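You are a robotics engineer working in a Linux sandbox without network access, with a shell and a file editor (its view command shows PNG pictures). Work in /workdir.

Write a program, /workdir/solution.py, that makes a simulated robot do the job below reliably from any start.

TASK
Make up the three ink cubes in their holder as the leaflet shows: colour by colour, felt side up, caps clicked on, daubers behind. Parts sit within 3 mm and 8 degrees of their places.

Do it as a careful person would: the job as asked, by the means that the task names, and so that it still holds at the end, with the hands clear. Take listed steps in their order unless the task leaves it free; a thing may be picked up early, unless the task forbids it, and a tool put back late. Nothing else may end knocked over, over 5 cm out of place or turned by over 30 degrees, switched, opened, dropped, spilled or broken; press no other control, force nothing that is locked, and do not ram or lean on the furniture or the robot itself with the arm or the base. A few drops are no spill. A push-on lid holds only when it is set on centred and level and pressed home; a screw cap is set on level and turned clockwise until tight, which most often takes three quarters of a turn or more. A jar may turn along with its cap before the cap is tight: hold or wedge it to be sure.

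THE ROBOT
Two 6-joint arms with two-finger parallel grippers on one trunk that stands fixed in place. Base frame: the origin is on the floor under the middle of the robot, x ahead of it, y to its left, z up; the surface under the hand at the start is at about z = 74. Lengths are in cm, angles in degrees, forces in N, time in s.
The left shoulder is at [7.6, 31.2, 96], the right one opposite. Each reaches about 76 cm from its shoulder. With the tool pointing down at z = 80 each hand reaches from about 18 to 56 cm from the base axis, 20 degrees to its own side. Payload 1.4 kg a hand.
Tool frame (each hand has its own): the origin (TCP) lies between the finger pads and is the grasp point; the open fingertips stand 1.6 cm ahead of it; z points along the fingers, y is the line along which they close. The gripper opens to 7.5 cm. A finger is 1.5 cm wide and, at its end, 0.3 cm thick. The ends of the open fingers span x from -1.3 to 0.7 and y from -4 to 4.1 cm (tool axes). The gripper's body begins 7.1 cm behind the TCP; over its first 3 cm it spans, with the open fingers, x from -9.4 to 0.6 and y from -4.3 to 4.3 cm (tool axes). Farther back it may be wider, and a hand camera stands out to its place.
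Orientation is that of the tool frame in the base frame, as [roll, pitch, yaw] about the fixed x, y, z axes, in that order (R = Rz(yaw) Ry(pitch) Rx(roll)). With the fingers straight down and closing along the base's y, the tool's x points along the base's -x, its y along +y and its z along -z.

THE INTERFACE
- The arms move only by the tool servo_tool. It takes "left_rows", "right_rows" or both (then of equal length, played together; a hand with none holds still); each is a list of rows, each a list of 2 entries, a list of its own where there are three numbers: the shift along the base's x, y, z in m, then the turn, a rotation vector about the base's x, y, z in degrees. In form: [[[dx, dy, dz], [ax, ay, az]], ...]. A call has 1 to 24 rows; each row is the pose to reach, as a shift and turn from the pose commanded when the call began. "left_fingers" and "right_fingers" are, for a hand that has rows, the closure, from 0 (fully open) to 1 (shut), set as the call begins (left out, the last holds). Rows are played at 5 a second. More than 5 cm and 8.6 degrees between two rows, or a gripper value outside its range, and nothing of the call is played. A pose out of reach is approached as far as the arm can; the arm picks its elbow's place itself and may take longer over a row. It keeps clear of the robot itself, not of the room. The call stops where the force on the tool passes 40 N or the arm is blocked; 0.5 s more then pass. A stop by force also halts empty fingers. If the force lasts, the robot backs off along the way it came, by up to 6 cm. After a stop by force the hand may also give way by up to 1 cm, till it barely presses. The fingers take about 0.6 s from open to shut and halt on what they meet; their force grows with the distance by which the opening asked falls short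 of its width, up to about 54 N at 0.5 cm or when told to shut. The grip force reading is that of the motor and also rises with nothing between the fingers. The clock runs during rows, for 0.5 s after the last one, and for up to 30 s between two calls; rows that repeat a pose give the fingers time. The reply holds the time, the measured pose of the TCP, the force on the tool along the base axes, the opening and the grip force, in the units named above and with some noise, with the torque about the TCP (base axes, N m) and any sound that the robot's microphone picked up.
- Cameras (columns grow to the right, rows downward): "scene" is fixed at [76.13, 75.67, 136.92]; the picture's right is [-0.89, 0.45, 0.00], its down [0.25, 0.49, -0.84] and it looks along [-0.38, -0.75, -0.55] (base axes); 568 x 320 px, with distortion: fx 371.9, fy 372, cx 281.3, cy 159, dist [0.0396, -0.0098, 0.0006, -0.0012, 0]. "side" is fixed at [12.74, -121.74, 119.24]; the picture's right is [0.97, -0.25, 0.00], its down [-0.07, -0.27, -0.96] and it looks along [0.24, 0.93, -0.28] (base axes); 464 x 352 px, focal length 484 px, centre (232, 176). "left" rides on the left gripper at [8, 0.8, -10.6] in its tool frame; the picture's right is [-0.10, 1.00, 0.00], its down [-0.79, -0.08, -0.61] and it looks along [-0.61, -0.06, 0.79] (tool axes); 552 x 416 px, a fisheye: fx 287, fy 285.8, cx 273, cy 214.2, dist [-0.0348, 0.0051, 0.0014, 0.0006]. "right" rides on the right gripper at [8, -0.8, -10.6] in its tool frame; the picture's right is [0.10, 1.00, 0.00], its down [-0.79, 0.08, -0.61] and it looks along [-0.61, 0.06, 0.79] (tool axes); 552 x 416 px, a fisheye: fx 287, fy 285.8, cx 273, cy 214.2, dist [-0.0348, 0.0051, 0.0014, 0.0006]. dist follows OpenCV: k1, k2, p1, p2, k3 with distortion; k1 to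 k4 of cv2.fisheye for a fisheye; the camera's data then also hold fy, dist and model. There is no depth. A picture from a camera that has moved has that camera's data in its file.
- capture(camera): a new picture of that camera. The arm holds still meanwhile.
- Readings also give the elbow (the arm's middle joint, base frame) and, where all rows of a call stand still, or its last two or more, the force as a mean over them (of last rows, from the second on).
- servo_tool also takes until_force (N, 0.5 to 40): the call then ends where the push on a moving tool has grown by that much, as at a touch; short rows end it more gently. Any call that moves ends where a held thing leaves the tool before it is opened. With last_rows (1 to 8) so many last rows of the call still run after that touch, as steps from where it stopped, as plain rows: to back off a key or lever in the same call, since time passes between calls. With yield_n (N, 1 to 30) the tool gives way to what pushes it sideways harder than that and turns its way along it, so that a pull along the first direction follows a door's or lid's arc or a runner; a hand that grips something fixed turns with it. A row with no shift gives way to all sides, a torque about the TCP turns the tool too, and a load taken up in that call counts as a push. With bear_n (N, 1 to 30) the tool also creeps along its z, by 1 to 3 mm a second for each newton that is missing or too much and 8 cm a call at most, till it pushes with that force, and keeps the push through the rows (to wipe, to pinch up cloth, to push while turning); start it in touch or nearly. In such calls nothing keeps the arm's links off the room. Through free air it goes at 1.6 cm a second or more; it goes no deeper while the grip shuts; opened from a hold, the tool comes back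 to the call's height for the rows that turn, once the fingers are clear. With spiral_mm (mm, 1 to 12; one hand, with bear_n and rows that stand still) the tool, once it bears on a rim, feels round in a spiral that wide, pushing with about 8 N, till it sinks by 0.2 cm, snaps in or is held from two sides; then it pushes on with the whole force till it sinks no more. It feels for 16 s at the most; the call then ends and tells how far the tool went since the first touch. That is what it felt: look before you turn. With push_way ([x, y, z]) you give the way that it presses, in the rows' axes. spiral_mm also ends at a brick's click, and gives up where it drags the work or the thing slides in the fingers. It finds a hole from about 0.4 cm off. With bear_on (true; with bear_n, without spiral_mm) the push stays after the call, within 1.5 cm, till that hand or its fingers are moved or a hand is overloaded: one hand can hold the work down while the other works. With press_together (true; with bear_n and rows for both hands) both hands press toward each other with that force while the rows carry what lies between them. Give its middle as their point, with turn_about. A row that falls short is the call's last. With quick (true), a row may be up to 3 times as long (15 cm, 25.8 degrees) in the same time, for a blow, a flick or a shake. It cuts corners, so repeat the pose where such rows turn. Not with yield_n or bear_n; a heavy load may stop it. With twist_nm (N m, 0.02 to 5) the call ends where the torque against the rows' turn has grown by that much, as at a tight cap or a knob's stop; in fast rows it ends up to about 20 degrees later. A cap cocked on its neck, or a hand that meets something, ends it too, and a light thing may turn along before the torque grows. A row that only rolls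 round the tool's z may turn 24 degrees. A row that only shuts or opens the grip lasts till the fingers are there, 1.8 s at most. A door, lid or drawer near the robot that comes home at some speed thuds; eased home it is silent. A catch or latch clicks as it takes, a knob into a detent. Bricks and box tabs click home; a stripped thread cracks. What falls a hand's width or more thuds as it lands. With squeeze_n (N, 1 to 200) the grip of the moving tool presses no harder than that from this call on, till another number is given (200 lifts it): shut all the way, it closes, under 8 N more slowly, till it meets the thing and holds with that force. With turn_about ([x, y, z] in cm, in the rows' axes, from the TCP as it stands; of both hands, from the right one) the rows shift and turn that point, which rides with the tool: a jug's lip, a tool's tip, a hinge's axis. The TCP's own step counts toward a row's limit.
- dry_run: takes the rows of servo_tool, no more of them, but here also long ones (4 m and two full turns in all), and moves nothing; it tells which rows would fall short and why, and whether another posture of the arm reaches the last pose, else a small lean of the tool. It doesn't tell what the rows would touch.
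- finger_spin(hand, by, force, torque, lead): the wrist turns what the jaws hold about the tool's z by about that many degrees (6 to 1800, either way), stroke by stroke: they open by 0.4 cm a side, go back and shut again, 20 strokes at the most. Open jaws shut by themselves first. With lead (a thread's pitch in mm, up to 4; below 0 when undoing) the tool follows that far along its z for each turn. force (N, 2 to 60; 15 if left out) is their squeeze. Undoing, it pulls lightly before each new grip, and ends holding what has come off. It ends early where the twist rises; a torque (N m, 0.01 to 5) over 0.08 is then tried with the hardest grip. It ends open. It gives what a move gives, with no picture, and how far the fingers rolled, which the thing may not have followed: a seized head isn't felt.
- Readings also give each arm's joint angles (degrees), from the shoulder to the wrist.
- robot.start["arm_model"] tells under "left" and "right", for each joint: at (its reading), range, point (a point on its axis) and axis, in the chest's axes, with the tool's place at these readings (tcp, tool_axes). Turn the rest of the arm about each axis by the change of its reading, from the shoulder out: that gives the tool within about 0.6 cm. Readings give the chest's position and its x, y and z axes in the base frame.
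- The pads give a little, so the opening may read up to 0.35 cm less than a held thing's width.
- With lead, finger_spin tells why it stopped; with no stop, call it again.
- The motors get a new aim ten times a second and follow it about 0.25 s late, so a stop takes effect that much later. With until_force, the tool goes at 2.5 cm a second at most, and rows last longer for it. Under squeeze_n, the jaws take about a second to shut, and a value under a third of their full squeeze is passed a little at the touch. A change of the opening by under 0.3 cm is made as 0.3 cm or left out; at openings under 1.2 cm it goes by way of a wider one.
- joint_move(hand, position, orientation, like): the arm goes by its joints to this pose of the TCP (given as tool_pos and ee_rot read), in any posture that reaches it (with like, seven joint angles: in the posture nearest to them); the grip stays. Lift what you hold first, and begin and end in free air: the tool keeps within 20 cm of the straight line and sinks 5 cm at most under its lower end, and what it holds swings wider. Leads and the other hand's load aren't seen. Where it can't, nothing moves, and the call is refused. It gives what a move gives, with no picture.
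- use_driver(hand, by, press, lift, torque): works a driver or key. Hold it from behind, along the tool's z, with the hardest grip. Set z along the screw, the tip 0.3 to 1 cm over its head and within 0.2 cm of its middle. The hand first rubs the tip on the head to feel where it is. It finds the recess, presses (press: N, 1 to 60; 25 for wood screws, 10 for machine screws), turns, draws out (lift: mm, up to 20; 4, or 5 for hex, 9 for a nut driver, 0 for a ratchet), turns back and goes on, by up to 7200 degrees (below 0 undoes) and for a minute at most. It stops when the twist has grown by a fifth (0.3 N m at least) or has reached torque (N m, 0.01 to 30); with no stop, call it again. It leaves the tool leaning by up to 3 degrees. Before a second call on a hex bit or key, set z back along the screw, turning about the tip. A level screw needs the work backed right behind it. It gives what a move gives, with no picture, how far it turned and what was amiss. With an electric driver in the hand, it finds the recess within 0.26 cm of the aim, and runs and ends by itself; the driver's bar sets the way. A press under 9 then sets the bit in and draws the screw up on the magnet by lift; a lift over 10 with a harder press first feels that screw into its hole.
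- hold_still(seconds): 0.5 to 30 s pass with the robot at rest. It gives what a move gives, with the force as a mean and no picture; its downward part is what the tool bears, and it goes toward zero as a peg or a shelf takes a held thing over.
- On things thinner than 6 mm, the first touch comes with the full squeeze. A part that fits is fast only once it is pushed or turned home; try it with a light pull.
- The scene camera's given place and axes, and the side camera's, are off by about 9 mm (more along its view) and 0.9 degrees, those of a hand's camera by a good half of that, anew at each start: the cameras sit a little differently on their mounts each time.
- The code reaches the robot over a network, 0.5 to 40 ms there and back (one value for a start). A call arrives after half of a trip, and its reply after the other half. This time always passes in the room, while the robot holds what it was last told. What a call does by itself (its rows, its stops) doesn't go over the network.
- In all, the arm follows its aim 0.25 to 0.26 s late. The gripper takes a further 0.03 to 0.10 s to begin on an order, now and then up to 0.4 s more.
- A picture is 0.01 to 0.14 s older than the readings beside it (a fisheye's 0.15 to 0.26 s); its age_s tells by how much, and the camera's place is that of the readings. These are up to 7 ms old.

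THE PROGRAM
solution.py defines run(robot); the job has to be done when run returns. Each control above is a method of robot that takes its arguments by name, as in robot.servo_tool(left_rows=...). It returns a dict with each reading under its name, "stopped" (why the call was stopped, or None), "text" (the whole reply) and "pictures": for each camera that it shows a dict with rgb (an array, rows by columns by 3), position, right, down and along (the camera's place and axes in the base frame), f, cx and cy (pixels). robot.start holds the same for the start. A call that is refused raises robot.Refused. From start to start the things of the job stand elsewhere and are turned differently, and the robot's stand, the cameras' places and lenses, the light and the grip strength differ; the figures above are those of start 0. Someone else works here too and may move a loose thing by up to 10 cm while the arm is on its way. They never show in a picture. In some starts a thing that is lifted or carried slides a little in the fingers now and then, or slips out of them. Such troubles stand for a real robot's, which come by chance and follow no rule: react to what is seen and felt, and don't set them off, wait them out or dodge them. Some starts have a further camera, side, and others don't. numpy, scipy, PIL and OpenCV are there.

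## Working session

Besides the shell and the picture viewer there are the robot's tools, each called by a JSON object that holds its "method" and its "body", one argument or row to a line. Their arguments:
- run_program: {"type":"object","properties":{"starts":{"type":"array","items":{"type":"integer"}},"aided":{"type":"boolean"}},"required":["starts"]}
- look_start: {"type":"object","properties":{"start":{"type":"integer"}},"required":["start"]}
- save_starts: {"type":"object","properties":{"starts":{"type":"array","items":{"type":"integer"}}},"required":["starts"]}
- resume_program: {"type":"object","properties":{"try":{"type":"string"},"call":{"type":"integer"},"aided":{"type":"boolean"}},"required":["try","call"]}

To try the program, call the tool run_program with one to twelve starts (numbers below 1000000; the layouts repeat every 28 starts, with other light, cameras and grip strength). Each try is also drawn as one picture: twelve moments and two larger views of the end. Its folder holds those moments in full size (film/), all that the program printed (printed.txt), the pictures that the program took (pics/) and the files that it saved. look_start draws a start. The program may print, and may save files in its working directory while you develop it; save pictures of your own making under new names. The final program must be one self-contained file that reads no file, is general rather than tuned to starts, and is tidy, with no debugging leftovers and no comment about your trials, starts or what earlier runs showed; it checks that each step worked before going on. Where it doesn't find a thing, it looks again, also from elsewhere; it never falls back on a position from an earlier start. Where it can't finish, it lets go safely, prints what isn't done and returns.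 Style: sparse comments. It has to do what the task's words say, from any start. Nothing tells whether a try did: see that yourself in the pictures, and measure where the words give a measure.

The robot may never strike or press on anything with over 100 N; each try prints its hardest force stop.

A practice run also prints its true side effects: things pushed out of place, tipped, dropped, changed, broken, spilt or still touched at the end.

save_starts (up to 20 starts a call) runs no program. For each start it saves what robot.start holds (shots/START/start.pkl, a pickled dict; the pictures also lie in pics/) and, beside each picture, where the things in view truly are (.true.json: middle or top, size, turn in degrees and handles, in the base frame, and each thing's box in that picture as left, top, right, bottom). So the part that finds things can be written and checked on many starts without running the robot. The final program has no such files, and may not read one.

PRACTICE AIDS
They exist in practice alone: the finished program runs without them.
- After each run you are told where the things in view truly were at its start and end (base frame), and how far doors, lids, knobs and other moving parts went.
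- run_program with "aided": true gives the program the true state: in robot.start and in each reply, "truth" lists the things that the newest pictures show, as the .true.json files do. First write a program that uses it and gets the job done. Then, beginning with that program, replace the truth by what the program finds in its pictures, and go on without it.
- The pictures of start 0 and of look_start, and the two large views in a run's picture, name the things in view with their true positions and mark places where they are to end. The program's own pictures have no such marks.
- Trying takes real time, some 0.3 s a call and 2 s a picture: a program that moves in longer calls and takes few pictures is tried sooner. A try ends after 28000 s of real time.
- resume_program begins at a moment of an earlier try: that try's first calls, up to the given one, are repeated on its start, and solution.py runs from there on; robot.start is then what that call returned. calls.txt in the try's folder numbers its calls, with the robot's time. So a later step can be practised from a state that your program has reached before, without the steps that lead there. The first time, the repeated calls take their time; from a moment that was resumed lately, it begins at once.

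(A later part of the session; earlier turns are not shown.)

```bash
cd /workdir; cat src/a_geom.py src/b_shapes.py src/c_view.py
```

```text
"""Make up three ink cubes in their holder: bases, felts, caps, then daubers.

Lengths are in cm, angles in degrees, poses are 4 x 4 matrices in the base frame.
"""
from collections import namedtuple

import cv2
import numpy as np
from scipy import ndimage
from scipy.optimize import least_squares
from scipy.spatial.transform import Rotation

TABLE = 74.0
COLOURS = ('teal', 'purple', 'orange')
WOOD, WHITE, GRIPPER, NONE = 3, 4, 5, 6
KINDS = ('base', 'felt', 'cap', 'dauber')
SIDE = {'left': 1, 'right': -1}
UP = np.array([0.0, 0.0, 1.0])

Name = namedtuple('Name', 'colour kind')


class Trouble(Exception):
    """A step didn't work; the job goes on from the state that is then found."""


# ---------------------------------------------------------------- poses

def pose(position=(0, 0, 0), turn=(0, 0, 0)):
    T = np.eye(4)
    T[:3, :3] = cv2.Rodrigues(np.radians(np.asarray(turn, float)))[0]
    T[:3, 3] = position
    return T


def inv(T):
    return np.linalg.inv(T)


def apply(T, points):
    return np.asarray(points, float) @ T[:3, :3].T + T[:3, 3]


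def apply_all(poses, points):
    return points @ poses[:, :3, :3].transpose(0, 2, 1) + poses[:, None, :3, 3]


def turn_of(T):
    return Rotation.from_matrix(T[:3, :3]).as_rotvec(degrees=True)


def twist(T):
    return np.r_[T[:3, 3], turn_of(T)]


def shifted(T, shift):
    return pose(shift) @ T


def upright(x, y, z, yaw):
    return pose((x, y, z), (0, 0, yaw))


def yaw_of(T):
    return np.degrees(np.arctan2(T[1, 0] - T[0, 1], T[0, 0] + T[1, 1]))


def tilt_of(T):
    return np.degrees(np.arccos(np.clip(T[2, 2], -1, 1)))


def pitch_of(tool):
    return np.degrees(np.arctan2(-tool[2, 0], -tool[2, 2]))


def wrap(angle, period=360):
    return (angle + period / 2) % period - period / 2


def unit(v):
    return v / (np.linalg.norm(v, axis=-1, keepdims=True) + 1e-12)


def hand_pose(position, yaw, pitch):
    """Tool pose with a level closing line; pitch leans the fingers away from the camera's side."""
    return upright(*position, yaw) @ pose(turn=(0, 180 - pitch, 0))


# ---------------------------------------------------------------- shapes

PAINTED, PLAIN, HOLLOW = range(3)
AXES = np.array([[1.0, 0, 0], [0, 1, 0], [-1, 0, 0], [0, -1, 0]])


def square_edges(half, z, margin=0.3, step=0.22):
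    """Rows of point, direction and outward normal along a level square."""
    along = np.linspace(margin - half, half - margin, int(2 * (half - margin) / step) + 1)
    return np.array([np.r_[n * half + np.cross(UP, n) * t + UP * z, np.cross(UP, n), n]
                     for n in AXES for t in along])


def circle_edges(radius, z, count=28):
    a = np.arange(count) * 2 * np.pi / count
    n = np.c_[np.cos(a), np.sin(a), 0 * a]
    return np.c_[n * radius + UP * z, np.cross(UP, n), n]


def facing(edges, outward, upward):
    return np.c_[edges[:, :6], outward * edges[:, 6:] + upward * UP]


def solid(*levels):
    """Points of a convex body, from squares (half width, corner radius, height) or circles (radius, height)."""
    rings = []
    for half, *radius, z in levels:
        if radius:
            arc = [(half - radius[0] * (1 - np.cos(a)), half - radius[0] * (1 - np.sin(a)))
                   for a in np.linspace(0, np.pi / 2, 4)]
            rings += [n * a + np.cross(UP, n) * b + UP * z for n in AXES for a, b in arc]
        else:
            rings += list(circle_edges(half, z, 40)[:, :3])
    return np.array(rings)


def block(half, low, high):
    return np.array([[-half, -half, low], [half, half, high]])


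def skin(ring, half, wall, height):
    """Rows of point, direction and normal all over a box or a cylinder, whose top may stand above its wall."""
    sides = [ring(half, z) for z in np.arange(0.25, wall, 0.5)]
    ends = [facing(ring(r, z), 0, up) for z, up in ((0, -1), (height, 1)) for r in np.arange(0.3, half, 0.5)]
    return np.vstack(sides + ends)


def box_skin(*sizes):
    return skin(lambda r, z: square_edges(r, z, 0.25, 0.55), *sizes)


def round_skin(*sizes):
    return skin(lambda r, z: circle_edges(r, z, int(12 * r)), *sizes)


class Shape:
    """A part with its origin in the middle of its underside; lines are edges inside its outline."""

    def __init__(self, width, height, pieces, lines, skin, finish, coloured=None):
        self.width, self.height, self.pieces, self.lines = width, height, pieces, lines
        self.skin, self.finish = skin, np.array([finish(*row[:3]) for row in skin])
        self.coloured = np.vstack(pieces) if coloured is None else coloured
        self.middle = (self.coloured.min(0) + self.coloured.max(0)) / 2
        self.box = block(width / 2, 0, height)

    def centre(self, T):
        return apply(T, self.height / 2 * UP)

    def lowest(self, T):
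        return apply(T, self.skin[:, :3])[:, 2].min()


DAUBER_DOME = ((1.1, 4.18), (0.85, 4.6), (0.55, 4.7), (0.1, 4.8))
SHAPES = {
    'base': Shape(4.0, 2.1, [solid((2.0, 0.24, 0.07), (2.0, 0.24, 1.6)), solid((1.71, 0, 1.6), (1.71, 0, 2.04), (1.5, 0, 2.1))],
                  facing(square_edges(1.44, 2.1), -1, -0.12), box_skin(2.0, 1.6, 2.05), lambda x, y, z: HOLLOW if z > 2 else PAINTED),
    'felt': Shape(2.8, 1.5, [solid((1.4, 0.12, 0.58), (1.4, 0.12, 1.4), (1.3, 0.12, 1.5))],
                  np.zeros((0, 9)), box_skin(1.4, 1.5, 1.5), lambda x, y, z: PLAIN if z < 0.58 else PAINTED),
    'cap': Shape(4.0, 1.6, [solid((2.0, 0.23, -0.03), (2.0, 0.23, 1.54), (1.89, 0.23, 1.65))],
                 facing(circle_edges(0.99, 1.64), 0, 1), box_skin(2.0, 1.6, 1.64),
                 lambda x, y, z: HOLLOW if z == 0 else PLAIN if np.hypot(x, y) < 0.99 else PAINTED),
    'dauber': Shape(2.2, 4.8, [solid((0.89, 0), (0.99, 0.1), (0.99, 3.3)), solid((1.1, 3.19), *DAUBER_DOME)],
                    facing(circle_edges(1.1, 3.61, 36), 1, -0.3), round_skin(1.0, 4.4, 4.7), lambda x, y, z: PLAIN if z < 3.6 else PAINTED,
                    coloured=solid((1.1, 3.61), *DAUBER_DOME)),
}

HOLDER_TOP = TABLE + 2.0
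COLUMN = {'orange': 7.5, 'purple': 0.0, 'teal': -7.5}
DAUBER_ROW = 5.8
POCKETS = ((0.0, 2.05), (DAUBER_ROW, 1.05))
FRAME = 0.5
PLATE = np.array([[-4.0, -12.4, -2.0], [8.3, 12.4, 0.0]])


def frame_edges():
    """Edges of the holder's painted frames, with their colours; normals point off the paint."""
    edges, colours = [], []
    for colour, y in COLUMN.items():
        for x, half in POCKETS:
            for rim in (facing(square_edges(half, 0, step=0.35), -1, 0),
                        square_edges(half + FRAME, 0, margin=0.65, step=0.35)):
                edges.append(rim + np.r_[x, y, np.zeros(7)])
                colours += [COLOURS.index(colour)] * len(rim)
    return np.vstack(edges), np.array(colours)


FRAME_EDGES, FRAME_COLOURS = frame_edges()


def off_pockets(points):
    """How far points (holder's frame) are outside each colour's pockets."""
    return {colour: np.min([abs(points[..., :2] - (x, y)).max(-1) - half for x, half in POCKETS], 0) for colour, y in COLUMN.items()}


def ground(holder, points):
    """The height of the table, the holder or a pocket's floor at the points."""
    local = apply(inv(holder), points)
    over = ((local > PLATE[0] + 0.4) & (local < PLATE[1] - 0.4))[..., :2].all(-1)
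    return np.where(over, HOLDER_TOP - 0.75 * (np.min(list(off_pockets(local).values()), 0) < 0.3), TABLE)


def blocked(points, eye, box, grow):
    """Which of the points a box hides from the eye."""
    way = eye - points + 1e-9
    a, b = (box[0] - grow - points) / way, (box[1] + grow - points) / way
    enter, leave = np.minimum(a, b).max(1), np.maximum(a, b).min(1)
    return (leave > np.maximum(enter, 0)) & (enter < 1)


def distance_to(box, points):
    return np.linalg.norm(np.maximum(np.maximum(box[0] - points, points - box[1]), 0), axis=-1)

# ---------------------------------------------------------------- pictures

class View:
    """A hand camera's picture, balanced on the table's white and sorted by colour."""

    def __init__(self, picture, camera):
        self.camera = camera
        self.focal = np.array([picture['f'], picture['fy']])
        self.centre = np.array([picture['cx'], picture['cy']])
        self.dist = np.asarray(picture['dist'], float)
        rgb = picture['rgb'].astype(np.float32)
        self.size = np.array(rgb.shape[1::-1])
        x, y = np.meshgrid(np.arange(20, self.size[0] - 20, 5), np.arange(5, self.size[1], 5))
        spots = self.on_level(np.stack([x, y], -1), TABLE)
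        tones = rgb[y, x][(abs(spots[..., 0] - 50) < 30) & (abs(spots[..., 1]) < 55)]
        tones = tones if len(tones) > 200 else rgb[y, x].reshape(-1, 3)
        tones = tones[tones.min(1) > 0.62 * tones.max(1)]
        rgb /= np.median(tones[tones.sum(1) >= np.percentile(tones.sum(1), 60)], 0)
        self.light = rgb ** 2.2
        hue, sat, value = cv2.split(cv2.cvtColor(cv2.GaussianBlur(rgb, (0, 0), 0.6), cv2.COLOR_RGB2HSV))
        chroma = sat * value
        label = np.full(hue.shape, NONE, np.uint8)
        label[(sat < 0.2) & (value > 0.5)] = WHITE
        label[(hue >= 28.5) & (hue < 48) & (sat > 0.22) & (chroma > 0.08)] = WOOD
        label[(hue > 158) & (hue < 200) & (sat > 0.3) & (chroma > 0.07)] = 0
        label[(hue > 245) & (hue < 305) & (sat > 0.24) & (chroma > 0.07)] = 1
        label[(hue > 10) & (hue < 28.5) & (sat > 0.45) & (chroma > 0.15)] = 2
        dark = (label == NONE) & (value < 0.5) & (chroma < 0.1)
        dark = cv2.morphologyEx(dark.astype(np.uint8), cv2.MORPH_OPEN, np.ones((3, 3)))
        _, blobs, stats, _ = cv2.connectedComponentsWithStats(dark)
        large = stats[:, cv2.CC_STAT_AREA] > 1500
        large[0] = False
        label[large[blobs]] = GRIPPER
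        self.label = label
        self.masked = cv2.dilate((label == GRIPPER).astype(np.uint8), np.ones((5, 5)))
        self.masked[[0, 1, 2, -3, -2, -1]] = self.masked[:, [0, 1, 2, -3, -2, -1]] = 1

    def project(self, points):
        """Pixels of points given in the camera's frame."""
        r = np.hypot(points[..., 0], points[..., 1]) + 1e-12
        angle = np.arctan2(r, points[..., 2])
        bent = angle * np.polyval(np.r_[self.dist[::-1], 1], angle ** 2)
        return points[..., :2] * (bent / r)[..., None] * self.focal + self.centre

    def pixels(self, points):
        return self.project(apply(inv(self.camera), points))

    def rays(self, pixels):
        flat = (np.asarray(pixels, float) - self.centre) / self.focal
        bent = np.linalg.norm(flat, axis=-1) + 1e-12
        angle = bent
        for _ in range(5):
            angle = bent / np.polyval(np.r_[self.dist[::-1], 1], angle ** 2)
        return np.concatenate([flat * (np.sin(angle) / bent)[..., None], np.cos(angle)[..., None]], -1)

    def on_level(self, pixels, z):
        rays = self.rays(pixels) @ self.camera[:3, :3].T
        return self.camera[:3, 3] + rays * ((z - self.camera[2, 3]) / np.minimum(rays[..., 2], -1e-3))[..., None]

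    def at(self, image, pixels):
        index = np.clip(np.rint(pixels).astype(int), 0, self.size - 1)
        return image[index[..., 1], index[..., 0]]

    def share(self, *labels):
        return cv2.GaussianBlur(np.isin(self.label, labels).astype(np.float32), (0, 0), 0.8)

    def normals(self, points, directions):
        """Pixels and picture normals of edge points given in the camera's frame."""
        pixels = self.project(points)
        along = unit(self.project(points + 0.01 * directions) - pixels)
        return pixels, along[:, ::-1] * (1, -1)

    def profiles(self, image, pixels, normals, span):
        """The image's slope across each edge, in half-pixel steps."""
        steps = np.arange(-span - 2.5, span + 2.6, 0.5)
        lines = pixels[:, None] + steps[:, None] * normals[:, None]
        along = normals[:, None, ::-1] * (1, -1)
        values = np.mean([cv2.remap(image, (lines + k * along).astype(np.float32), None, cv2.INTER_CUBIC)
                          for k in (-1.5, -0.5, 0.5, 1.5)], 0)
        return steps[4:-4], values, 2 * ndimage.gaussian_filter1d(values, 1.3, axis=1, order=1)[:, 4:-4]

    def find_outline(self, share, pixels, normals, span):
        """Offsets at which a colour ends along the outward normals, and their weights."""
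        steps, _, slope = self.profiles(share, pixels, normals, span)
        offsets, height = peaks(steps, -slope * (1 - 0.3 * abs(steps) / span))
        found = pixels + (offsets[:, None] + 1) * normals
        return offsets, ((height > 0.12) & (self.at(self.masked, found) == 0)).astype(float)

    def find_edges(self, pixels, normals, span):
        """Offsets of the sharpest change of any colour near the pixels, and their weights."""
        steps, values, slope = self.profiles(self.light, pixels, normals, span)
        offsets, height = peaks(steps, np.linalg.norm(slope, axis=2))
        contrast = height / (np.linalg.norm(values, axis=2).mean(1) + 0.03)
        return offsets, np.clip((contrast - 0.04) / 0.2, 0, 1) * (self.at(self.masked, pixels) == 0)


def peaks(steps, curves):
    inner = curves[:, 1:-1]
    tops = np.where((inner >= curves[:, :-2]) & (inner >= curves[:, 2:]), inner, 0)
    rows, i = np.arange(len(curves)), tops.argmax(1) + 1
    a, b, c = curves[rows, i - 1], curves[rows, i], curves[rows, i + 1]
    return steps[i] + 0.5 * np.clip(0.5 * (c - a) / np.maximum(2 * b - a - c, 1e-9), -0.5, 0.5), tops.max(1)


def hull_of(view, T, cloud):
    pixels = view.project(apply(T, cloud)).astype(np.float32)
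    order = cv2.convexHull(pixels, returnPoints=False)[:, 0]
    return cloud[order], pixels[order]


def outline(view, T, cloud, step=4.0):
    """Points and directions round the silhouette of a convex cloud; their picture normals face out."""
    hull, pixels = hull_of(view, T, cloud)
    sides = np.roll(hull, -1, 0) - hull
    lengths = np.linalg.norm(np.roll(pixels, -1, 0) - pixels, axis=1)
    ends = np.cumsum(lengths)
    marks = np.linspace(0, ends[-1], int(np.clip(ends[-1] / step, 24, 90)), endpoint=False)
    i = np.searchsorted(ends, marks, side='right')
    return np.c_[hull[i] + sides[i] * (1 - (ends[i] - marks) / lengths[i])[:, None], unit(sides[i])]


def depth_in(view, T, cloud, points):
    hull = hull_of(view, T, cloud)[1]
    return np.array([cv2.pointPolygonTest(hull, p, True) for p in view.project(apply(T, points)).tolist()])


def silhouette(view, T, pieces):
    rows = []
    for piece in pieces:
        edges = outline(view, T, piece)
        for other in pieces:
            if other is not piece:
                edges = edges[depth_in(view, T, other, edges[:, :3]) < -0.7]
        rows.append(edges)
    return np.vstack(rows)


def facing_lines(T, shape):
    return shape.lines[((inv(T)[:3, 3] - shape.lines[:, :3]) * shape.lines[:, 6:]).sum(1) > 0, :6]


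def visible_edges(view, T, shape):
    lines = facing_lines(T, shape)
    inside = depth_in(view, T, np.vstack(shape.pieces), lines[:, :3]) > 3.5
    return np.vstack([silhouette(view, T, shape.pieces), lines[inside]])


def hidden_by(view, points, obstacles):
    """Which points (camera's frame) lie behind the gripper or one of the (pose, box) pairs (base frame)."""
    hidden = view.at(view.masked, view.project(points)) > 0
    for T, box in obstacles:
        back = inv(T) @ view.camera
        hidden |= blocked(apply(back, points), back[:3, 3], box, 0.1)
    return hidden


class Fit:
    """A pose in the camera's frame, how many edge points were found for it, and how many were sought."""

    def __init__(self, T, found=0, sought=1, information=None):
        self.T, self.found, self.sought, self.information = T, found, sought, information
        self.share = found / max(sought, 1)


def fit_edges(view, prior, sigma, measure, spans, start=None):
    """Move a pose (camera's frame) onto the picture's edges; sigma is the prior's spread in its own axes."""
    fit = Fit(prior if start is None else start)
    stiffness = 1 / np.asarray(sigma, float)
    for span in spans:
        points, targets, normals, weights, sought = measure(fit.T, span)
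        if (weights > 0).sum() < 6:
            return Fit(fit.T, 0, sought)
        x = twist(inv(prior) @ fit.T)

        def misses(x):
            return ((view.project(apply(prior @ pose(x[:3], x[3:]), points)) - targets) * normals).sum(1)

        slopes = np.array([misses(x + 1e-3 * e) - misses(x) for e in np.eye(6)]).T * 1e3
        for softness in (span / 2, span / 3, span / 5, span / 5):
            r = misses(x)
            w = weights / (1 + (r / softness) ** 2) / (0.35 * span) ** 2
            information = slopes.T @ (slopes * w[:, None])
            x = x - np.linalg.solve(information + np.diag(stiffness ** 2), slopes.T @ (w * r) + stiffness ** 2 * x)
        found = ((abs(misses(x)) < 0.45 * span) & (weights > 0)).sum()
        fit = Fit(prior @ pose(x[:3], x[3:]), found, sought, information)
    return fit


def part_measure(view, name, obstacles=()):
    shape, label = SHAPES[name.kind], COLOURS.index(name.colour)
    share = view.share(label, WOOD) if name.kind == 'dauber' else view.share(label)

    def measure(T, span):
        coarse = span > 1.5
        edges = silhouette(view, T, shape.pieces) if coarse else visible_edges(view, T, shape)
        points = apply(T, edges[:, :3])
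        pixels, normals = view.normals(points, edges[:, 3:] @ T[:3, :3].T)
        offsets, weights = view.find_outline(share, pixels, normals, span) if coarse else view.find_edges(pixels, normals, span)
        seen = ~hidden_by(view, points, obstacles)
        return edges[:, :3], pixels + offsets[:, None] * normals, normals, weights * seen, seen.sum()

    return measure


def holder_measure(view, obstacles=()):
    shares = [view.share(label) for label in range(3)]

    def measure(T, span):
        points = apply(T, FRAME_EDGES[:, :3])
        pixels, normals = view.normals(points, FRAME_EDGES[:, 3:6] @ T[:3, :3].T)
        width = ((view.project(points + FRAME * FRAME_EDGES[:, 6:] @ T[:3, :3].T) - pixels) * normals).sum(1)
        normals = normals * np.sign(width)[:, None]
        offsets, weights = np.zeros((2, len(points)))
        for label, share in enumerate(shares):
            own = FRAME_COLOURS == label
            if span > 1.5:
                offsets[own], weights[own] = view.find_outline(share, pixels[own], normals[own], span)
            else:
                offsets[own], weights[own] = view.find_edges(pixels[own], normals[own], span)
        seen = ~hidden_by(view, points, obstacles) & (abs(width) > (1.5 if span > 1.5 else 2.8))
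        return FRAME_EDGES[:, :3], pixels + offsets[:, None] * normals, normals, weights * seen, seen.sum()

    return measure
```

```bash
cd /workdir; cat src/d_find.py src/g_scene.py
```

```text
# ---------------------------------------------------------------- finding things

# how many candidates go on, and how far they are shifted and turned at random
FLAT_SEARCH = ((24, 0.8, 3), (8, 0.3, 4), (4, 0.15, 3), (3, 0.08, 2))
FREE_SEARCH = ((36, 0.7, 4), (36, 0.3, 9), (20, 0.25, 8), (16, 0.2, 8), (12, 0.15, 6), (10, 0.12, 4), (8, 0.08, 3), (6, 0.05, 2))


def find_holder(view):
    """A rough pose of the holder, from the pattern of its frames on a map of the table."""
    cell = 0.25
    x, y = np.meshgrid(np.arange(22, 80, cell), np.arange(-50, 50, cell), indexing='ij')
    pixels = view.pixels(np.stack([x, y, np.full(x.shape, HOLDER_TOP)], -1)).astype(np.float32)
    maps = [cv2.GaussianBlur(cv2.remap(view.share(label), pixels, None, cv2.INTER_LINEAR), (0, 0), 1.5)
            for label in range(4)]
    spots = np.stack(np.meshgrid(*[np.arange(-16, 16.1, cell)] * 2, indexing='ij'), -1)
    best = (-np.inf, None)
    for yaw in range(-24, 25, 6):
        for stretch in ((0.8, 0.9), (0.9, 0.95), (1, 1), (1.12, 1.06), (1.25, 1.12)):
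            local = spots / stretch @ upright(0, 0, 0, yaw)[:2, :2]
            plate = ((local > PLATE[0, :2]) & (local < PLATE[1, :2])).all(-1)
            score = 0.3 * cv2.matchTemplate(maps[WOOD], (plate - 0.4 * ~plate).astype(np.float32), cv2.TM_CCORR) / plate.sum()
            for label, colour in enumerate(COLOURS):
                rings = sum(abs(abs(local - (row, COLUMN[colour])).max(-1) - half - FRAME / 2) < FRAME / 2
                            for row, half in POCKETS).astype(np.float32)
                score += cv2.matchTemplate(maps[label], rings / rings.sum() - plate / np.float32(plate.sum()), cv2.TM_CCORR)
            i, j = np.unravel_index(score.argmax(), score.shape)
            best = max(best, (score[i, j], (x[i, j] + 16, y[i, j] + 16, HOLDER_TOP, yaw)))
    return upright(*best[1])


def fit_holder(view, guess, spread, obstacles=()):
    """The holder's pose in the camera's frame; spread is the guess's error in cm."""
    prior = inv(view.camera) @ guess
    spans = [s for s in (20, 14, 10, 7) if s < 1.5 * spread * view.focal[0] / np.linalg.norm(prior[:3, 3])]
    sigma = spread * np.array([1, 1, 1, 2, 2, 2])
    return fit_edges(view, prior, sigma, holder_measure(view, obstacles), spans + [5, 4, 2.5, 1.5, 1.5, 1.5])


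def fit_part(view, name, guess, sigma, obstacles=(), spans=(8, 5, 3, 1.5, 1.5, 1.5)):
    """A part's fit, with its pose in the base frame."""
    fit = fit_edges(view, inv(view.camera) @ guess, sigma, part_measure(view, name, obstacles), spans)
    fit.T = view.camera @ fit.T
    return fit


def centroid(polygon):
    m = cv2.moments(polygon)
    return np.array([m['m10'], m['m01']]) / max(m['m00'], 1e-9)


def match_blob(view, blob, kind):
    """How well a part standing on the table explains a convex blob, and that part's pose."""
    cloud, back = SHAPES[kind].coloured, inv(view.camera)
    level = TABLE + SHAPES[kind].middle[2]
    middle, area = centroid(blob), cv2.contourArea(blob)
    place = aim = view.on_level(middle, level)

    def seen_at(yaw):
        return hull_of(view, back @ upright(*place[:2], TABLE, yaw), cloud)[1]

    def overlap(yaw):
        hull = seen_at(yaw)
        common = cv2.intersectConvexConvex((hull + middle - centroid(hull)).astype(np.float32), blob)[0]
        return common / (area + cv2.contourArea(hull) - common)

    if not 0.55 < area / max(cv2.contourArea(seen_at(0)), 1) < 1.6:
        return 0.0, None
    yaw = 0 if kind == 'dauber' else max(range(0, 90, 15), key=overlap)
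    yaw = 0 if kind == 'dauber' else max(range(yaw - 9, yaw + 10, 3), key=overlap)
    place = 2 * aim - view.on_level(centroid(seen_at(yaw)), level)
    return overlap(yaw), upright(*place[:2], TABLE, yaw)


def marks_agree(view, T, kind):
    """Caps have a white disc, daubers a wooden shaft; bases and felts have neither."""
    shape = SHAPES[kind]
    top = view.at(view.label, view.pixels(apply(T, circle_edges(0.5, shape.height)[:, :3])))
    if kind == 'dauber':
        shaft = view.pixels(apply(T, [(0, 0, z) for z in np.arange(0, 3, 0.2)]))
        shaft = view.at(view.label, shaft)
        return 0.8 + 0.2 * min(3 * np.mean(shaft == WOOD), 1)
    return 1 - 0.5 * abs(np.mean(top > 2) - (kind == 'cap'))


def sight_parts(view):
    """Yields name, pose and score of whatever looks like a part on the table."""
    for label, colour in enumerate(COLOURS):
        mask = cv2.morphologyEx((view.label == label).astype(np.uint8), cv2.MORPH_OPEN, np.ones((2, 2)), anchor=(0, 0))
        mask = np.roll(mask, (1, 1), (0, 1))
        for contour in cv2.findContours(mask, cv2.RETR_EXTERNAL, cv2.CHAIN_APPROX_NONE)[0]:
            points = contour[:, 0]
            if len(points) < 20 or view.at(view.masked, points).mean() > 0.08:
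                continue
            blob = cv2.convexHull(np.vstack([points + 0.5 * n for n in AXES[:, :2]]).astype(np.float32))[:, 0]
            x, y, _ = view.on_level(centroid(blob), TABLE + 1)
            if not (12 < x < 90 and abs(y) < 62):
                continue
            solidity = min(1.06 * cv2.contourArea(contour) / max(cv2.contourArea(cv2.convexHull(contour)), 1), 1)
            matches = [(*match_blob(view, blob, kind), kind) for kind in KINDS]
            matches = [(score * solidity * marks_agree(view, T, kind), kind, T) for score, T, kind in matches if score]
            if matches:
                score, kind, T = max(matches, key=lambda m: m[0])
                if score > 0.7:
                    yield Name(colour, kind), T, score


def find_tip(view, guess):
    """The pixel of a fingertip, which points up in the picture."""
    zoom, half = 4, 24
    shade = cv2.getRectSubPix(view.light.max(2), (2 * half + 1,) * 2, tuple(guess))
    dark = cv2.resize(shade, None, fx=zoom, fy=zoom, interpolation=cv2.INTER_CUBIC) < 0.45 * np.percentile(shade, 75)
    blobs, _ = ndimage.label(dark)
    root = np.bincount(blobs[-1], minlength=2)[1:].argmax() + 1
    y, x = np.nonzero(blobs == root)
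    if len(y) == 0 or y.min() == 0:
        return None
    return guess - half + (np.array([x[y < y.min() + 2 * zoom].mean(), y.min() - 0.5]) + 0.5) / zoom - 0.5


def blobs_of(view, mask):
    """A mask's numbered blobs, with their places just over the table and their areas there."""
    _, blobs, stats, middles = cv2.connectedComponentsWithStats(np.uint8(mask), connectivity=4)
    spots = view.on_level(np.nan_to_num(middles), TABLE + 1.5)
    return blobs, spots, stats[:, cv2.CC_STAT_AREA] * (np.linalg.norm(spots - view.camera[:3, 3], axis=1) / view.focal[0]) ** 2


def white_patches(view):
    """Small white faces with sharp edges all round, like a felt's underside."""
    shade = np.log(cv2.GaussianBlur(view.light.min(2), (0, 0), 1) + 0.05)
    blobs, _, areas = blobs_of(view, (np.hypot(*np.gradient(shade)) < 0.03) & (view.label == WHITE))
    return cv2.dilate(np.uint8((areas > 2) & (areas < 10))[blobs], np.ones((5, 5))) > 0


def labels_of(name):
    """A part's colour, and that of its unpainted places."""
    return COLOURS.index(name.colour), WOOD if name.kind == 'dauber' else WHITE


class Clues:
    """What a picture says for or against a part in some pose; stray marks the pixels that nothing else explains."""

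    def __init__(self, view, name, stray, obstacles):
        self.view, self.shape, self.obstacles = view, SHAPES[name.kind], obstacles
        own = np.uint8(view.label == COLOURS.index(name.colour))
        light = cv2.GaussianBlur(view.light, (0, 0), 1)
        shade = light.sum(2) * cv2.erode(own, np.ones((3, 3)))
        filled = cv2.morphologyEx(shade, cv2.MORPH_CLOSE, np.ones((15, 15)))
        groove = (shade > 0) * np.clip(2 - 2.5 * shade / (filled + 1e-6), 0, 1)
        painted, plain = (np.select([view.label >= GRIPPER, view.label == label], [0.0, stray], -1.0) for label in labels_of(name))
        self.finishes = cv2.GaussianBlur(np.dstack([painted - 2 * groove, plain, painted + 2 * groove - 0.34]), (0, 0), 1)
        self.density = cv2.GaussianBlur(np.float32(stray & (own | (name.kind == 'felt'))), (0, 0), 9)
        slopes = np.array(np.gradient(light, axis=(1, 0))) / (np.linalg.norm(light, axis=2, keepdims=True) + 0.03)
        angles = np.arange(8) * np.pi / 8
        contrast = np.dstack([np.linalg.norm(np.cos(a) * slopes[0] + np.sin(a) * slopes[1], axis=2) for a in angles])
        edges = np.clip((contrast - 2 * np.roll(contrast, 4, 2) - 0.015) / 0.06, 0, 1)
        self.edges = ndimage.gaussian_filter(edges, (1.2, 1.2, 0)) - 0.3

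    def support(self, poses):
        """Scores from edges and colours for poses that lie near the first of them."""
        view, shape = self.view, self.shape
        poses = inv(view.camera) @ poses
        T = poses[0]

        def seen(rows):
            return ~hidden_by(view, apply(T, rows[:, :3]), self.obstacles)

        def read(image, rows, layers):
            x, y = np.clip(np.rint(view.project(apply_all(poses, rows[:, :3]))).astype(int), 0, view.size - 1).transpose(2, 0, 1)
            return image[y, x, layers]

        edges = np.vstack([outline(view, T, np.vstack(shape.pieces)), facing_lines(T, shape)])
        edges = edges[seen(edges)]
        normals = view.normals(apply(T, edges[:, :3]), edges[:, 3:] @ T[:3, :3].T)[1]
        bins = np.rint(np.arctan2(normals[:, 1], normals[:, 0]) / np.pi * 8).astype(int) % 8
        weights = (unit(inv(T)[:3, 3] - shape.skin[:, :3]) * shape.skin[:, 6:]).sum(1)
        front = (weights > 0) & seen(shape.skin)
        return read(self.edges, edges, bins).sum(1) + read(self.finishes, shape.skin[front], shape.finish[front]) @ weights[front]


def fit_fallen(clues, kind, spot, holder, seat):
    """Score and pose of a part that rests any way up near a spot, by a random search that narrows.

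    It is taken to lie flat on the table or the holder unless a slanted pose fits clearly better.
    """
    shape, dice = SHAPES[kind], np.random.default_rng(0)

    def climb(T, clues, shift, turn):
        poses = np.tile(T, (200, 1, 1))
        poses[1:, :3, :3] = Rotation.from_rotvec(dice.normal(0, turn, (199, 3)), degrees=True).as_matrix() @ T[:3, :3]
        poses[1:, :3, 3] = apply(T, shape.middle) + dice.normal(0, shift, (199, 3)) - poses[1:, :3, :3] @ shape.middle
        points = apply_all(poses, shape.skin[::5, :3])
        sunk = np.maximum(ground(holder, points) - points[..., 2] - 0.3, 0).max(1)
        scores = np.mean([clue.support(poses) for clue in clues], 0) - 10 * sunk
        return scores.max(), poses[scores.argmax()]

    def narrow(poses, steps, free):
        for count, shift, turn in steps:
            fits = [climb(T, clues, shift * np.array([1, 1, free]), turn * np.array([free, free, 1])) for T in poses[:count]]
            poses = [T for _, T in sorted(fits, key=lambda fit: -fit[0])]
        return poses[:2 + free]

    def score(T):
        return np.mean([climb(climb(T, [clue], 0.1, 0)[1], [clue], 0.04, 0)[0] for clue in clues])

    grid = spot + box_points((-5, 5, 21), (-5, 5, 21), (-3, 4, 15))
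    votes = np.prod([clue.view.at(clue.density, clue.view.pixels(grid)) + 0.02 for clue in clues], 0)
    spot = grid[np.argmax(votes * (grid[:, 2] > TABLE) / (25 + ((grid - spot) ** 2).sum(1)))]
    rests = [(0, 0)] if kind == 'dauber' else [(tilt, yaw) for tilt in (0, 180) for yaw in range(0, 90, 15)]
    rests = [upright(*spot, yaw) @ pose(turn=(0, tilt, 0)) @ pose(-shape.middle)
             for tilt, yaw in rests + [(90, yaw) for yaw in range(0, 360, 15)]]
    slanted = narrow(rests, FREE_SEARCH, 1)
    if np.linalg.norm(shape.centre(seat) - spot) < 4:
        slanted += narrow([shifted(seat, 0.4 * UP)] * 16, FREE_SEARCH[2:], 1)
    found = [(0.9 * score(T), T) for T in slanted]
    for level in (TABLE, HOLDER_TOP) if distance_to(PLATE, apply(inv(holder), spot)) < 4 else (TABLE,):
        for up in (1, 0, -1):
            flat = [shifted(T, (level - shape.lowest(T)) * UP) for T in rests if round(T[2, 2]) == up]
            found += [(score(T), T) for T in narrow(flat, FLAT_SEARCH, 0)]
    trace('      fits', *('%.0f/%.0f' % (s, tilt_of(T)) for s, T in sorted(found, key=lambda fit: -fit[0])[:6]))  # dev
    return max(found, key=lambda fit: fit[0])


# ---------------------------------------------------------------- knowing where things are

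TABLE_LOOKS = ((34, 36, 0, 0), (55, 42, 10, 12), (66, 26, -10, 25), (62, 8, -25, 22), (50, 4, -20, 12), (36, 8, -25, 0))
FOUND = {'base': 22, 'felt': 5, 'cap': 22, 'dauber': 5}
PROUD = 0.35
HOLDER_LOOKS = ((-45, 15), (-8, 0), (33, 0), (33, 25), (68, 15))


class Scene:
    """The holder, the loose parts and the seated ones, as far as the hand cameras have shown them."""

    def __init__(self, arms):
        self.arms = arms
        self.holder = self.plate = None
        self.loose = {}
        self.seated = set()

    def use(self, arm):
        for other in self.arms:
            if other is not arm:
                other.park()

    def seat(self, name, holder=None):
        holder = self.holder if holder is None else holder
        return holder @ pose((DAUBER_ROW * (name.kind == 'dauber'), COLUMN[name.colour], SEAT_LEVEL[name.kind]))

    def poses(self, holder=None):
        return {**self.loose, **{name: self.seat(name, holder) for name in self.seated}}

    def parts(self, but=None, holder=None):
        """Poses and boxes of the parts."""
        return [(T, SHAPES[name.kind].box) for name, T in self.poses(holder).items() if name != but]

    def obstacles(self, but):
        return self.parts(but, self.plate) + [(self.plate, PLATE)]

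    def look_from(self, arm, tool):
        self.use(arm)
        try:
            arm.travel(tool, TABLE + 12, opening=7.5)
        except Trouble:
            arm.recover()
        return arm.look()

    def table_looks(self, arm):
        return [look_pose((x, y * arm.side, TABLE), yaw * arm.side, pitch, 33) for x, y, yaw, pitch in TABLE_LOOKS]

    def close_look(self, arm, spot, turn, least_pitch, distances):
        """A pose from which the arm sees a spot well, turned from the straight way to it; None if there is none."""
        heading = bearing(arm.outward(spot))
        poses = (look_pose(spot, heading + share * turn * arm.side, pitch, distance)
                 for distance in distances for share in (1, 0.6) for pitch in range(least_pitch, 36, 5))
        return next((T for T in poses if arm.margin(T) > 6 and T[2, 3] > TABLE + 9.5 and clearance(T, 7.5, ()) > 0
                     and past_leaflet(apply(T, hand_points(7.5)), LEAFLET_FOOT) < 0), None)

    def survey(self):
        """Find the holder, calibrate both arms on it, and find the parts."""
        views, sights, tips = [], [], {}

        def visit(arm, tool):
            view = self.look_from(arm, tool)
            views.append((arm, view))
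            for guess in (self.holder, None):
                fit = fit_holder(view, find_holder(view) if guess is None else guess, 1.0)
                trace('   visit', arm.hand, guess is None, fit.found, fit.sought, level=2)  # dev
                if fit.found > 60 and fit.share > 0.75:
                    sights.append((arm, view, fit))
                    self.holder = calibrate(self.arms, view.camera @ fit.T, sights, tips)
                if fit.share > 0.75 or guess is None or fit.sought < 60:
                    return

        for arm in self.arms:
            for tool in self.table_looks(arm):
                visit(arm, tool)
            own = [view for a, view in views if a is arm]
            guesses = own[0].project(apply(inv(arm.mount), tip_points(7.5)))
            found = [[p for p in (find_tip(view, guess) for view in own) if p is not None] for guess in guesses]
            if min(map(len, found)) > 2:
                tips[arm] = own[0].rays([np.median(p, 0) for p in found])
        if self.holder is None:
            raise Trouble('the holder was not found')
        for arm in self.arms[::-1]:
            for turn, pitch in HOLDER_LOOKS:
                tool = self.close_look(arm, self.holder[:3, 3] + (2, 0, 0), turn, pitch, (23, 30, 38, 46))
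                if tool is not None:
                    visit(arm, tool)
        self.holder = self.plate = calibrate(self.arms, self.holder, sights, tips)
        for arm, view in views:
            view.camera = arm.true_camera(view.reading, arm.errors)
        self.loose = self.agreed([view for _, view in views])
        trace('survey', twist(self.holder), len(self.loose), 'sights', [a.hand[0] for a, _, _ in sights].count('l'), len(sights), 'tips', len(tips))  # dev

    def sightings(self, view):
        for name, T, score in sight_parts(view):
            if name not in self.seated and distance_to(PLATE, apply(inv(self.holder), T[:3, 3] + UP)) > 0.3:
                yield name, T, (score - 0.68) * min(30 / np.linalg.norm(T[:3, 3] - view.camera[:3, 3]), 1.5) ** 2

    def agreed(self, views):
        """For each part, the sighting that the pictures back best; the leaflet's drawings show up by their parallax."""
        seen = [(*sighting, view.camera) for view in views for sighting in self.sightings(view)]
        ranked = []
        for name, T, weight, camera in seen:
            backing = np.array([(w, gap(C, camera)[0]) for n, P, w, C in seen if n == name and gap(P, T)[0] < 1.5])
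            if T[0, 3] < LEAFLET_FOOT or backing[:, 1].max() > 10:
                ranked.append((weight + backing[:, 0].sum(), name, T))
        parts = {}
        for _, name, T in sorted(ranked, key=lambda row: -row[0]):
            if name not in parts and all(gap(T, P)[0] > 2 for P in parts.values()):
                parts[name] = T
        return parts

    def taken(self, T, but):
        return any(gap(T, P)[0] < 2 for name, P in self.loose.items() if name != but)

    def note(self, view):
        """Take over what a picture shows clearly."""
        for name, T, weight in sorted(self.sightings(view), key=lambda sighting: sighting[2]):
            same = name in self.loose and gap(T, self.loose[name])[0] < 3
            if weight > 0.15 and not self.taken(T, name) and (same or T[0, 3] < LEAFLET_FOOT):
                if name not in self.loose or gap(T, self.loose[name])[0] > 1.5: trace('   noted', *name, T[:3, 3], 'was', self.loose[name][:3, 3] if name in self.loose else None, '%.2f' % weight)  # dev
                self.loose[name] = T

    def local_holder(self, view, guess, spread, hiding=()):
        """The holder as this picture shows it, which cancels the arm's error nearby; None if it doesn't."""
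        fit = fit_holder(view, guess, spread, self.parts(holder=guess) + list(hiding))
        trace('   holder', fit.found, fit.sought, twist(inv(guess) @ view.camera @ fit.T), level=1 + (fit.share > 0.85 and fit.found > 60))  # dev
        return view.camera @ fit.T if fit.found > 35 and fit.share > 0.7 else None

    def sight(self, arm, name):
        """A close look at a loose part; gives its pose."""
        view, known = arm.look(), self.loose[name]
        self.note(view)
        if self.near_holder(known[:3, 3], 10):
            plate = self.local_holder(view, self.holder, 0.8)
            self.plate = self.holder if plate is None else plate
        fits = [fit_part(view, name, guess, (0.7, 0.7, 0.6, 0.6, 0.6, 8), self.obstacles(name), spans + (8, 5, 3, 1.5, 1.5, 1.5))
                for guess, spans in ((self.loose[name], ()), (known, (16, 11)))]
        fit = max(fits, key=lambda fit: 3 * fit.found - 2 * fit.sought)
        trace('   sight', fit.found, fit.sought, twist(inv(known) @ fit.T), 'z %.2f' % fit.T[2, 3], level=1 + (fit.share > 0.85))  # dev
        if fit.found < 15 or fit.share < 0.7:
            del self.loose[name]
            raise Trouble('it is not where it was')
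        self.loose[name] = upright(*fit.T[:3, 3], yaw_of(fit.T))
        return self.loose[name]

    def stray(self, view, name):
        """Which pixels in a part's colour or its plain colour neither the ground nor the other parts account for."""
        own, plain = (view.label == label for label in labels_of(name))
        pixels = np.argwhere(own | plain)
        own, eye = own[own | plain], view.camera[:3, 3]
        ends = view.on_level(pixels[:, ::-1], TABLE)

        def behind(T, box, grow):
            return blocked(apply(inv(T), ends), apply(inv(T), eye), box, grow)

        framed = abs(off_pockets(apply(inv(self.holder), view.on_level(pixels[:, ::-1], HOLDER_TOP)))[name.colour] - FRAME / 2) < FRAME
        if name.kind == 'dauber':
            known = np.where(own, framed, behind(self.holder, PLATE, 0.4))
        else:
            known = np.where(own, framed, ~behind(self.holder, PLATE, -0.4) & ~white_patches(view)[tuple(pixels.T)])
        for other, T in self.poses().items():
            if other != name:
                known |= behind(T, SHAPES[other.kind].box, 0.2 if other in self.seated else 0.7) & np.where(own, other.colour == name.colour, other.kind != 'base')
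        mask = np.zeros(view.label.shape, np.uint8)
        mask[tuple(pixels[~known].T)] = 1
        return mask & (cv2.boxFilter(mask, -1, (3, 3), normalize=False) > 4)

    def clues(self, view, name):
        table = (pose((50, 0, TABLE)), block(90, -10, -0.4))
        return Clues(view, name, self.stray(view, name), self.parts(name) + [(self.holder, PLATE), table])

    def near_holder(self, spot, distance):
        return distance_to(PLATE, apply(inv(self.holder), np.r_[spot[:2], HOLDER_TOP])) <= distance

    def aligned(self, view, guess=None):
        """The view with its camera moved so that the holder, if it shows, is in its known place."""
        plate = self.local_holder(view, self.holder if guess is None else guess, 0.8 if guess is None else 0.4)
        if plate is not None:
            view.camera = self.holder @ inv(plate) @ view.camera
        return view

    def look_at(self, arm, tool, spot):
        view = self.look_from(arm, tool)
        return self.aligned(view) if self.near_holder(spot, 10) else view

    def nearest_arm(self, spot):
        return min(self.arms, key=lambda arm: np.linalg.norm(spot - arm.foot))

    def locate(self, name, spot):
        """Look at a spot from three sides; True if the part is there, whichever way up."""
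        arm, spot = self.nearest_arm(spot), np.r_[spot[:2], TABLE + 1.5 + 2 * self.near_holder(spot, 0)]
        tools = [self.close_look(arm, spot, turn, 0, (20, 25, 32, 40)) for turn in (-55, 0, 55)]
        views = [self.look_at(arm, tool, spot) for tool in tools if tool is not None]
        if len(views) < 2:
            return False
        _DUMP.append((name, spot, [(v.index, v.camera) for v in views], self.holder, dict(self.loose), set(self.seated)))  # dev
        self.plate, seat = self.holder, self.seat(name)
        if np.linalg.norm((spot - seat[:3, 3])[:2]) < 4 and self.seated_height(name, views) < PROUD:
            self.seated.add(name)
            return True
        score, T = fit_fallen([self.clues(view, name) for view in views], name.kind, spot, self.holder, seat)
        trace('   locate', spot, len(views), 'score %.0f' % score, SHAPES[name.kind].centre(T), 'axis', T[:3, 2], 'yaw %.0f' % yaw_of(T))  # dev
        afloat = SHAPES[name.kind].lowest(T) > TABLE + 1.2 and not self.near_holder(T[:3, 3], 2)
        if score > FOUND[name.kind] and not afloat:
            self.loose[name] = upright(*T[:2, 3], TABLE, yaw_of(T)) if stands(T) else T
        return name in self.loose

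    def suspects(self, name, near):
        """Yields spots where a part may be: first near where it was last, then all over the table, then by the leaflet."""
        first, far = self.nearest_arm(near), []
        looks = [(first, self.close_look(first, np.r_[near[:2], TABLE], 0, 0, (30, 38, 46)))]
        looks += [(arm, tool) for arm in sorted(self.arms, key=lambda arm: arm is not first) for tool in self.table_looks(arm)]
        for arm, tool in (look for look in looks if look[1] is not None):
            view = self.look_at(arm, tool, near)
            _, spots, areas = blobs_of(view, self.stray(view, name) & ((view.label < WOOD) | (name.kind == 'felt')))
            spots = [spot for spot, area in zip(spots[1:], areas[1:]) if area > 0.3 and 12 < spot[0] < 74 and abs(spot[1]) < 62]
            spots.sort(key=lambda spot: np.linalg.norm(spot - near))
            trace('   strays', np.array(spots)[:4, :2].ravel() if spots else None)  # dev
            far += [spot for spot in spots if spot[0] >= LEAFLET_FOOT]
            yield from [spot for spot in spots if spot[0] < LEAFLET_FOOT][:3]
            if self.near_holder(near, 0):
                yield near
        yield from sorted(far, key=lambda spot: np.linalg.norm(spot - near))[:6]

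    def search(self, name, near):
        tried = []
        for spot in self.suspects(name, near):
            if all(np.linalg.norm((spot - old)[:2]) > 3 for old in tried):
                tried.append(spot)
                if self.locate(name, spot):
                    return
        raise Trouble('it was not found')

    def seated_height(self, name, views):
        """How far a part stands above its seat in aligned views; infinite if they don't show it there."""
        seat = self.seat(name)
        if name.kind == 'felt':
            # its edges are much like those of the empty base, but the hollow is gone and none of its white shows
            spots = [view.on_level(np.argwhere(view.label == WHITE)[:, ::-1], HOLDER_TOP + 1.5) for view in views]
            white = max((abs(apply(inv(seat), points)[:, :2]).max(1) < 2).sum() for points in spots)
            filled = np.mean([self.clues(view, name).support(seat[None]) for view in views])
            trace('   seated', *name, 'white', white, 'filled %.0f' % filled)  # dev
            return 0 if white < 20 and filled > -5 else np.inf
        guess = shifted(seat, 0.1 * (name.kind == 'cap') * UP)
        fits = [fit_part(view, name, guess, (0.08, 0.08, 0.15, 1, 1, 1), [(self.holder, PLATE)], (1.5,) * 4) for view in views]
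        found, sought, height = np.mean([(fit.found, fit.sought, fit.T[2, 3] - seat[2, 3]) for fit in fits], 0)
        trace('   seated', *name, '%.0f %.0f %.2f z %.2f' % (found, sought, found / max(sought, 1), height))  # dev
        return height if found > max(12, 0.52 * sought) else np.inf

    def inspect(self):
        """Look the holder over, and forget each cap and dauber that isn't seen in its seat."""
        for colour in COLOURS:
            spot = apply(self.holder, (DAUBER_ROW / 2, COLUMN[colour], 1))
            arm = self.nearest_arm(spot)
            tool = self.close_look(arm, spot, 0, 0, (18, 22, 26, 32, 40))
            views = [] if tool is None else [self.look_at(arm, tool, spot)]
            self.seated -= {name for name in (Name(colour, 'cap'), Name(colour, 'dauber'))
                            if not views or self.seated_height(name, views) > PROUD}

    def free_spots(self, name):
        """Spots on the table, with the room round them."""
        spots = np.array([(x, y, TABLE) for x in range(28, 62, 2) for y in range(-44, 45, 2)])
        room = np.min([distance_to(box, apply(inv(T), spots + UP)) for T, box in self.obstacles(name)], 0)
        return spots[room > 4], room[room > 4]
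```

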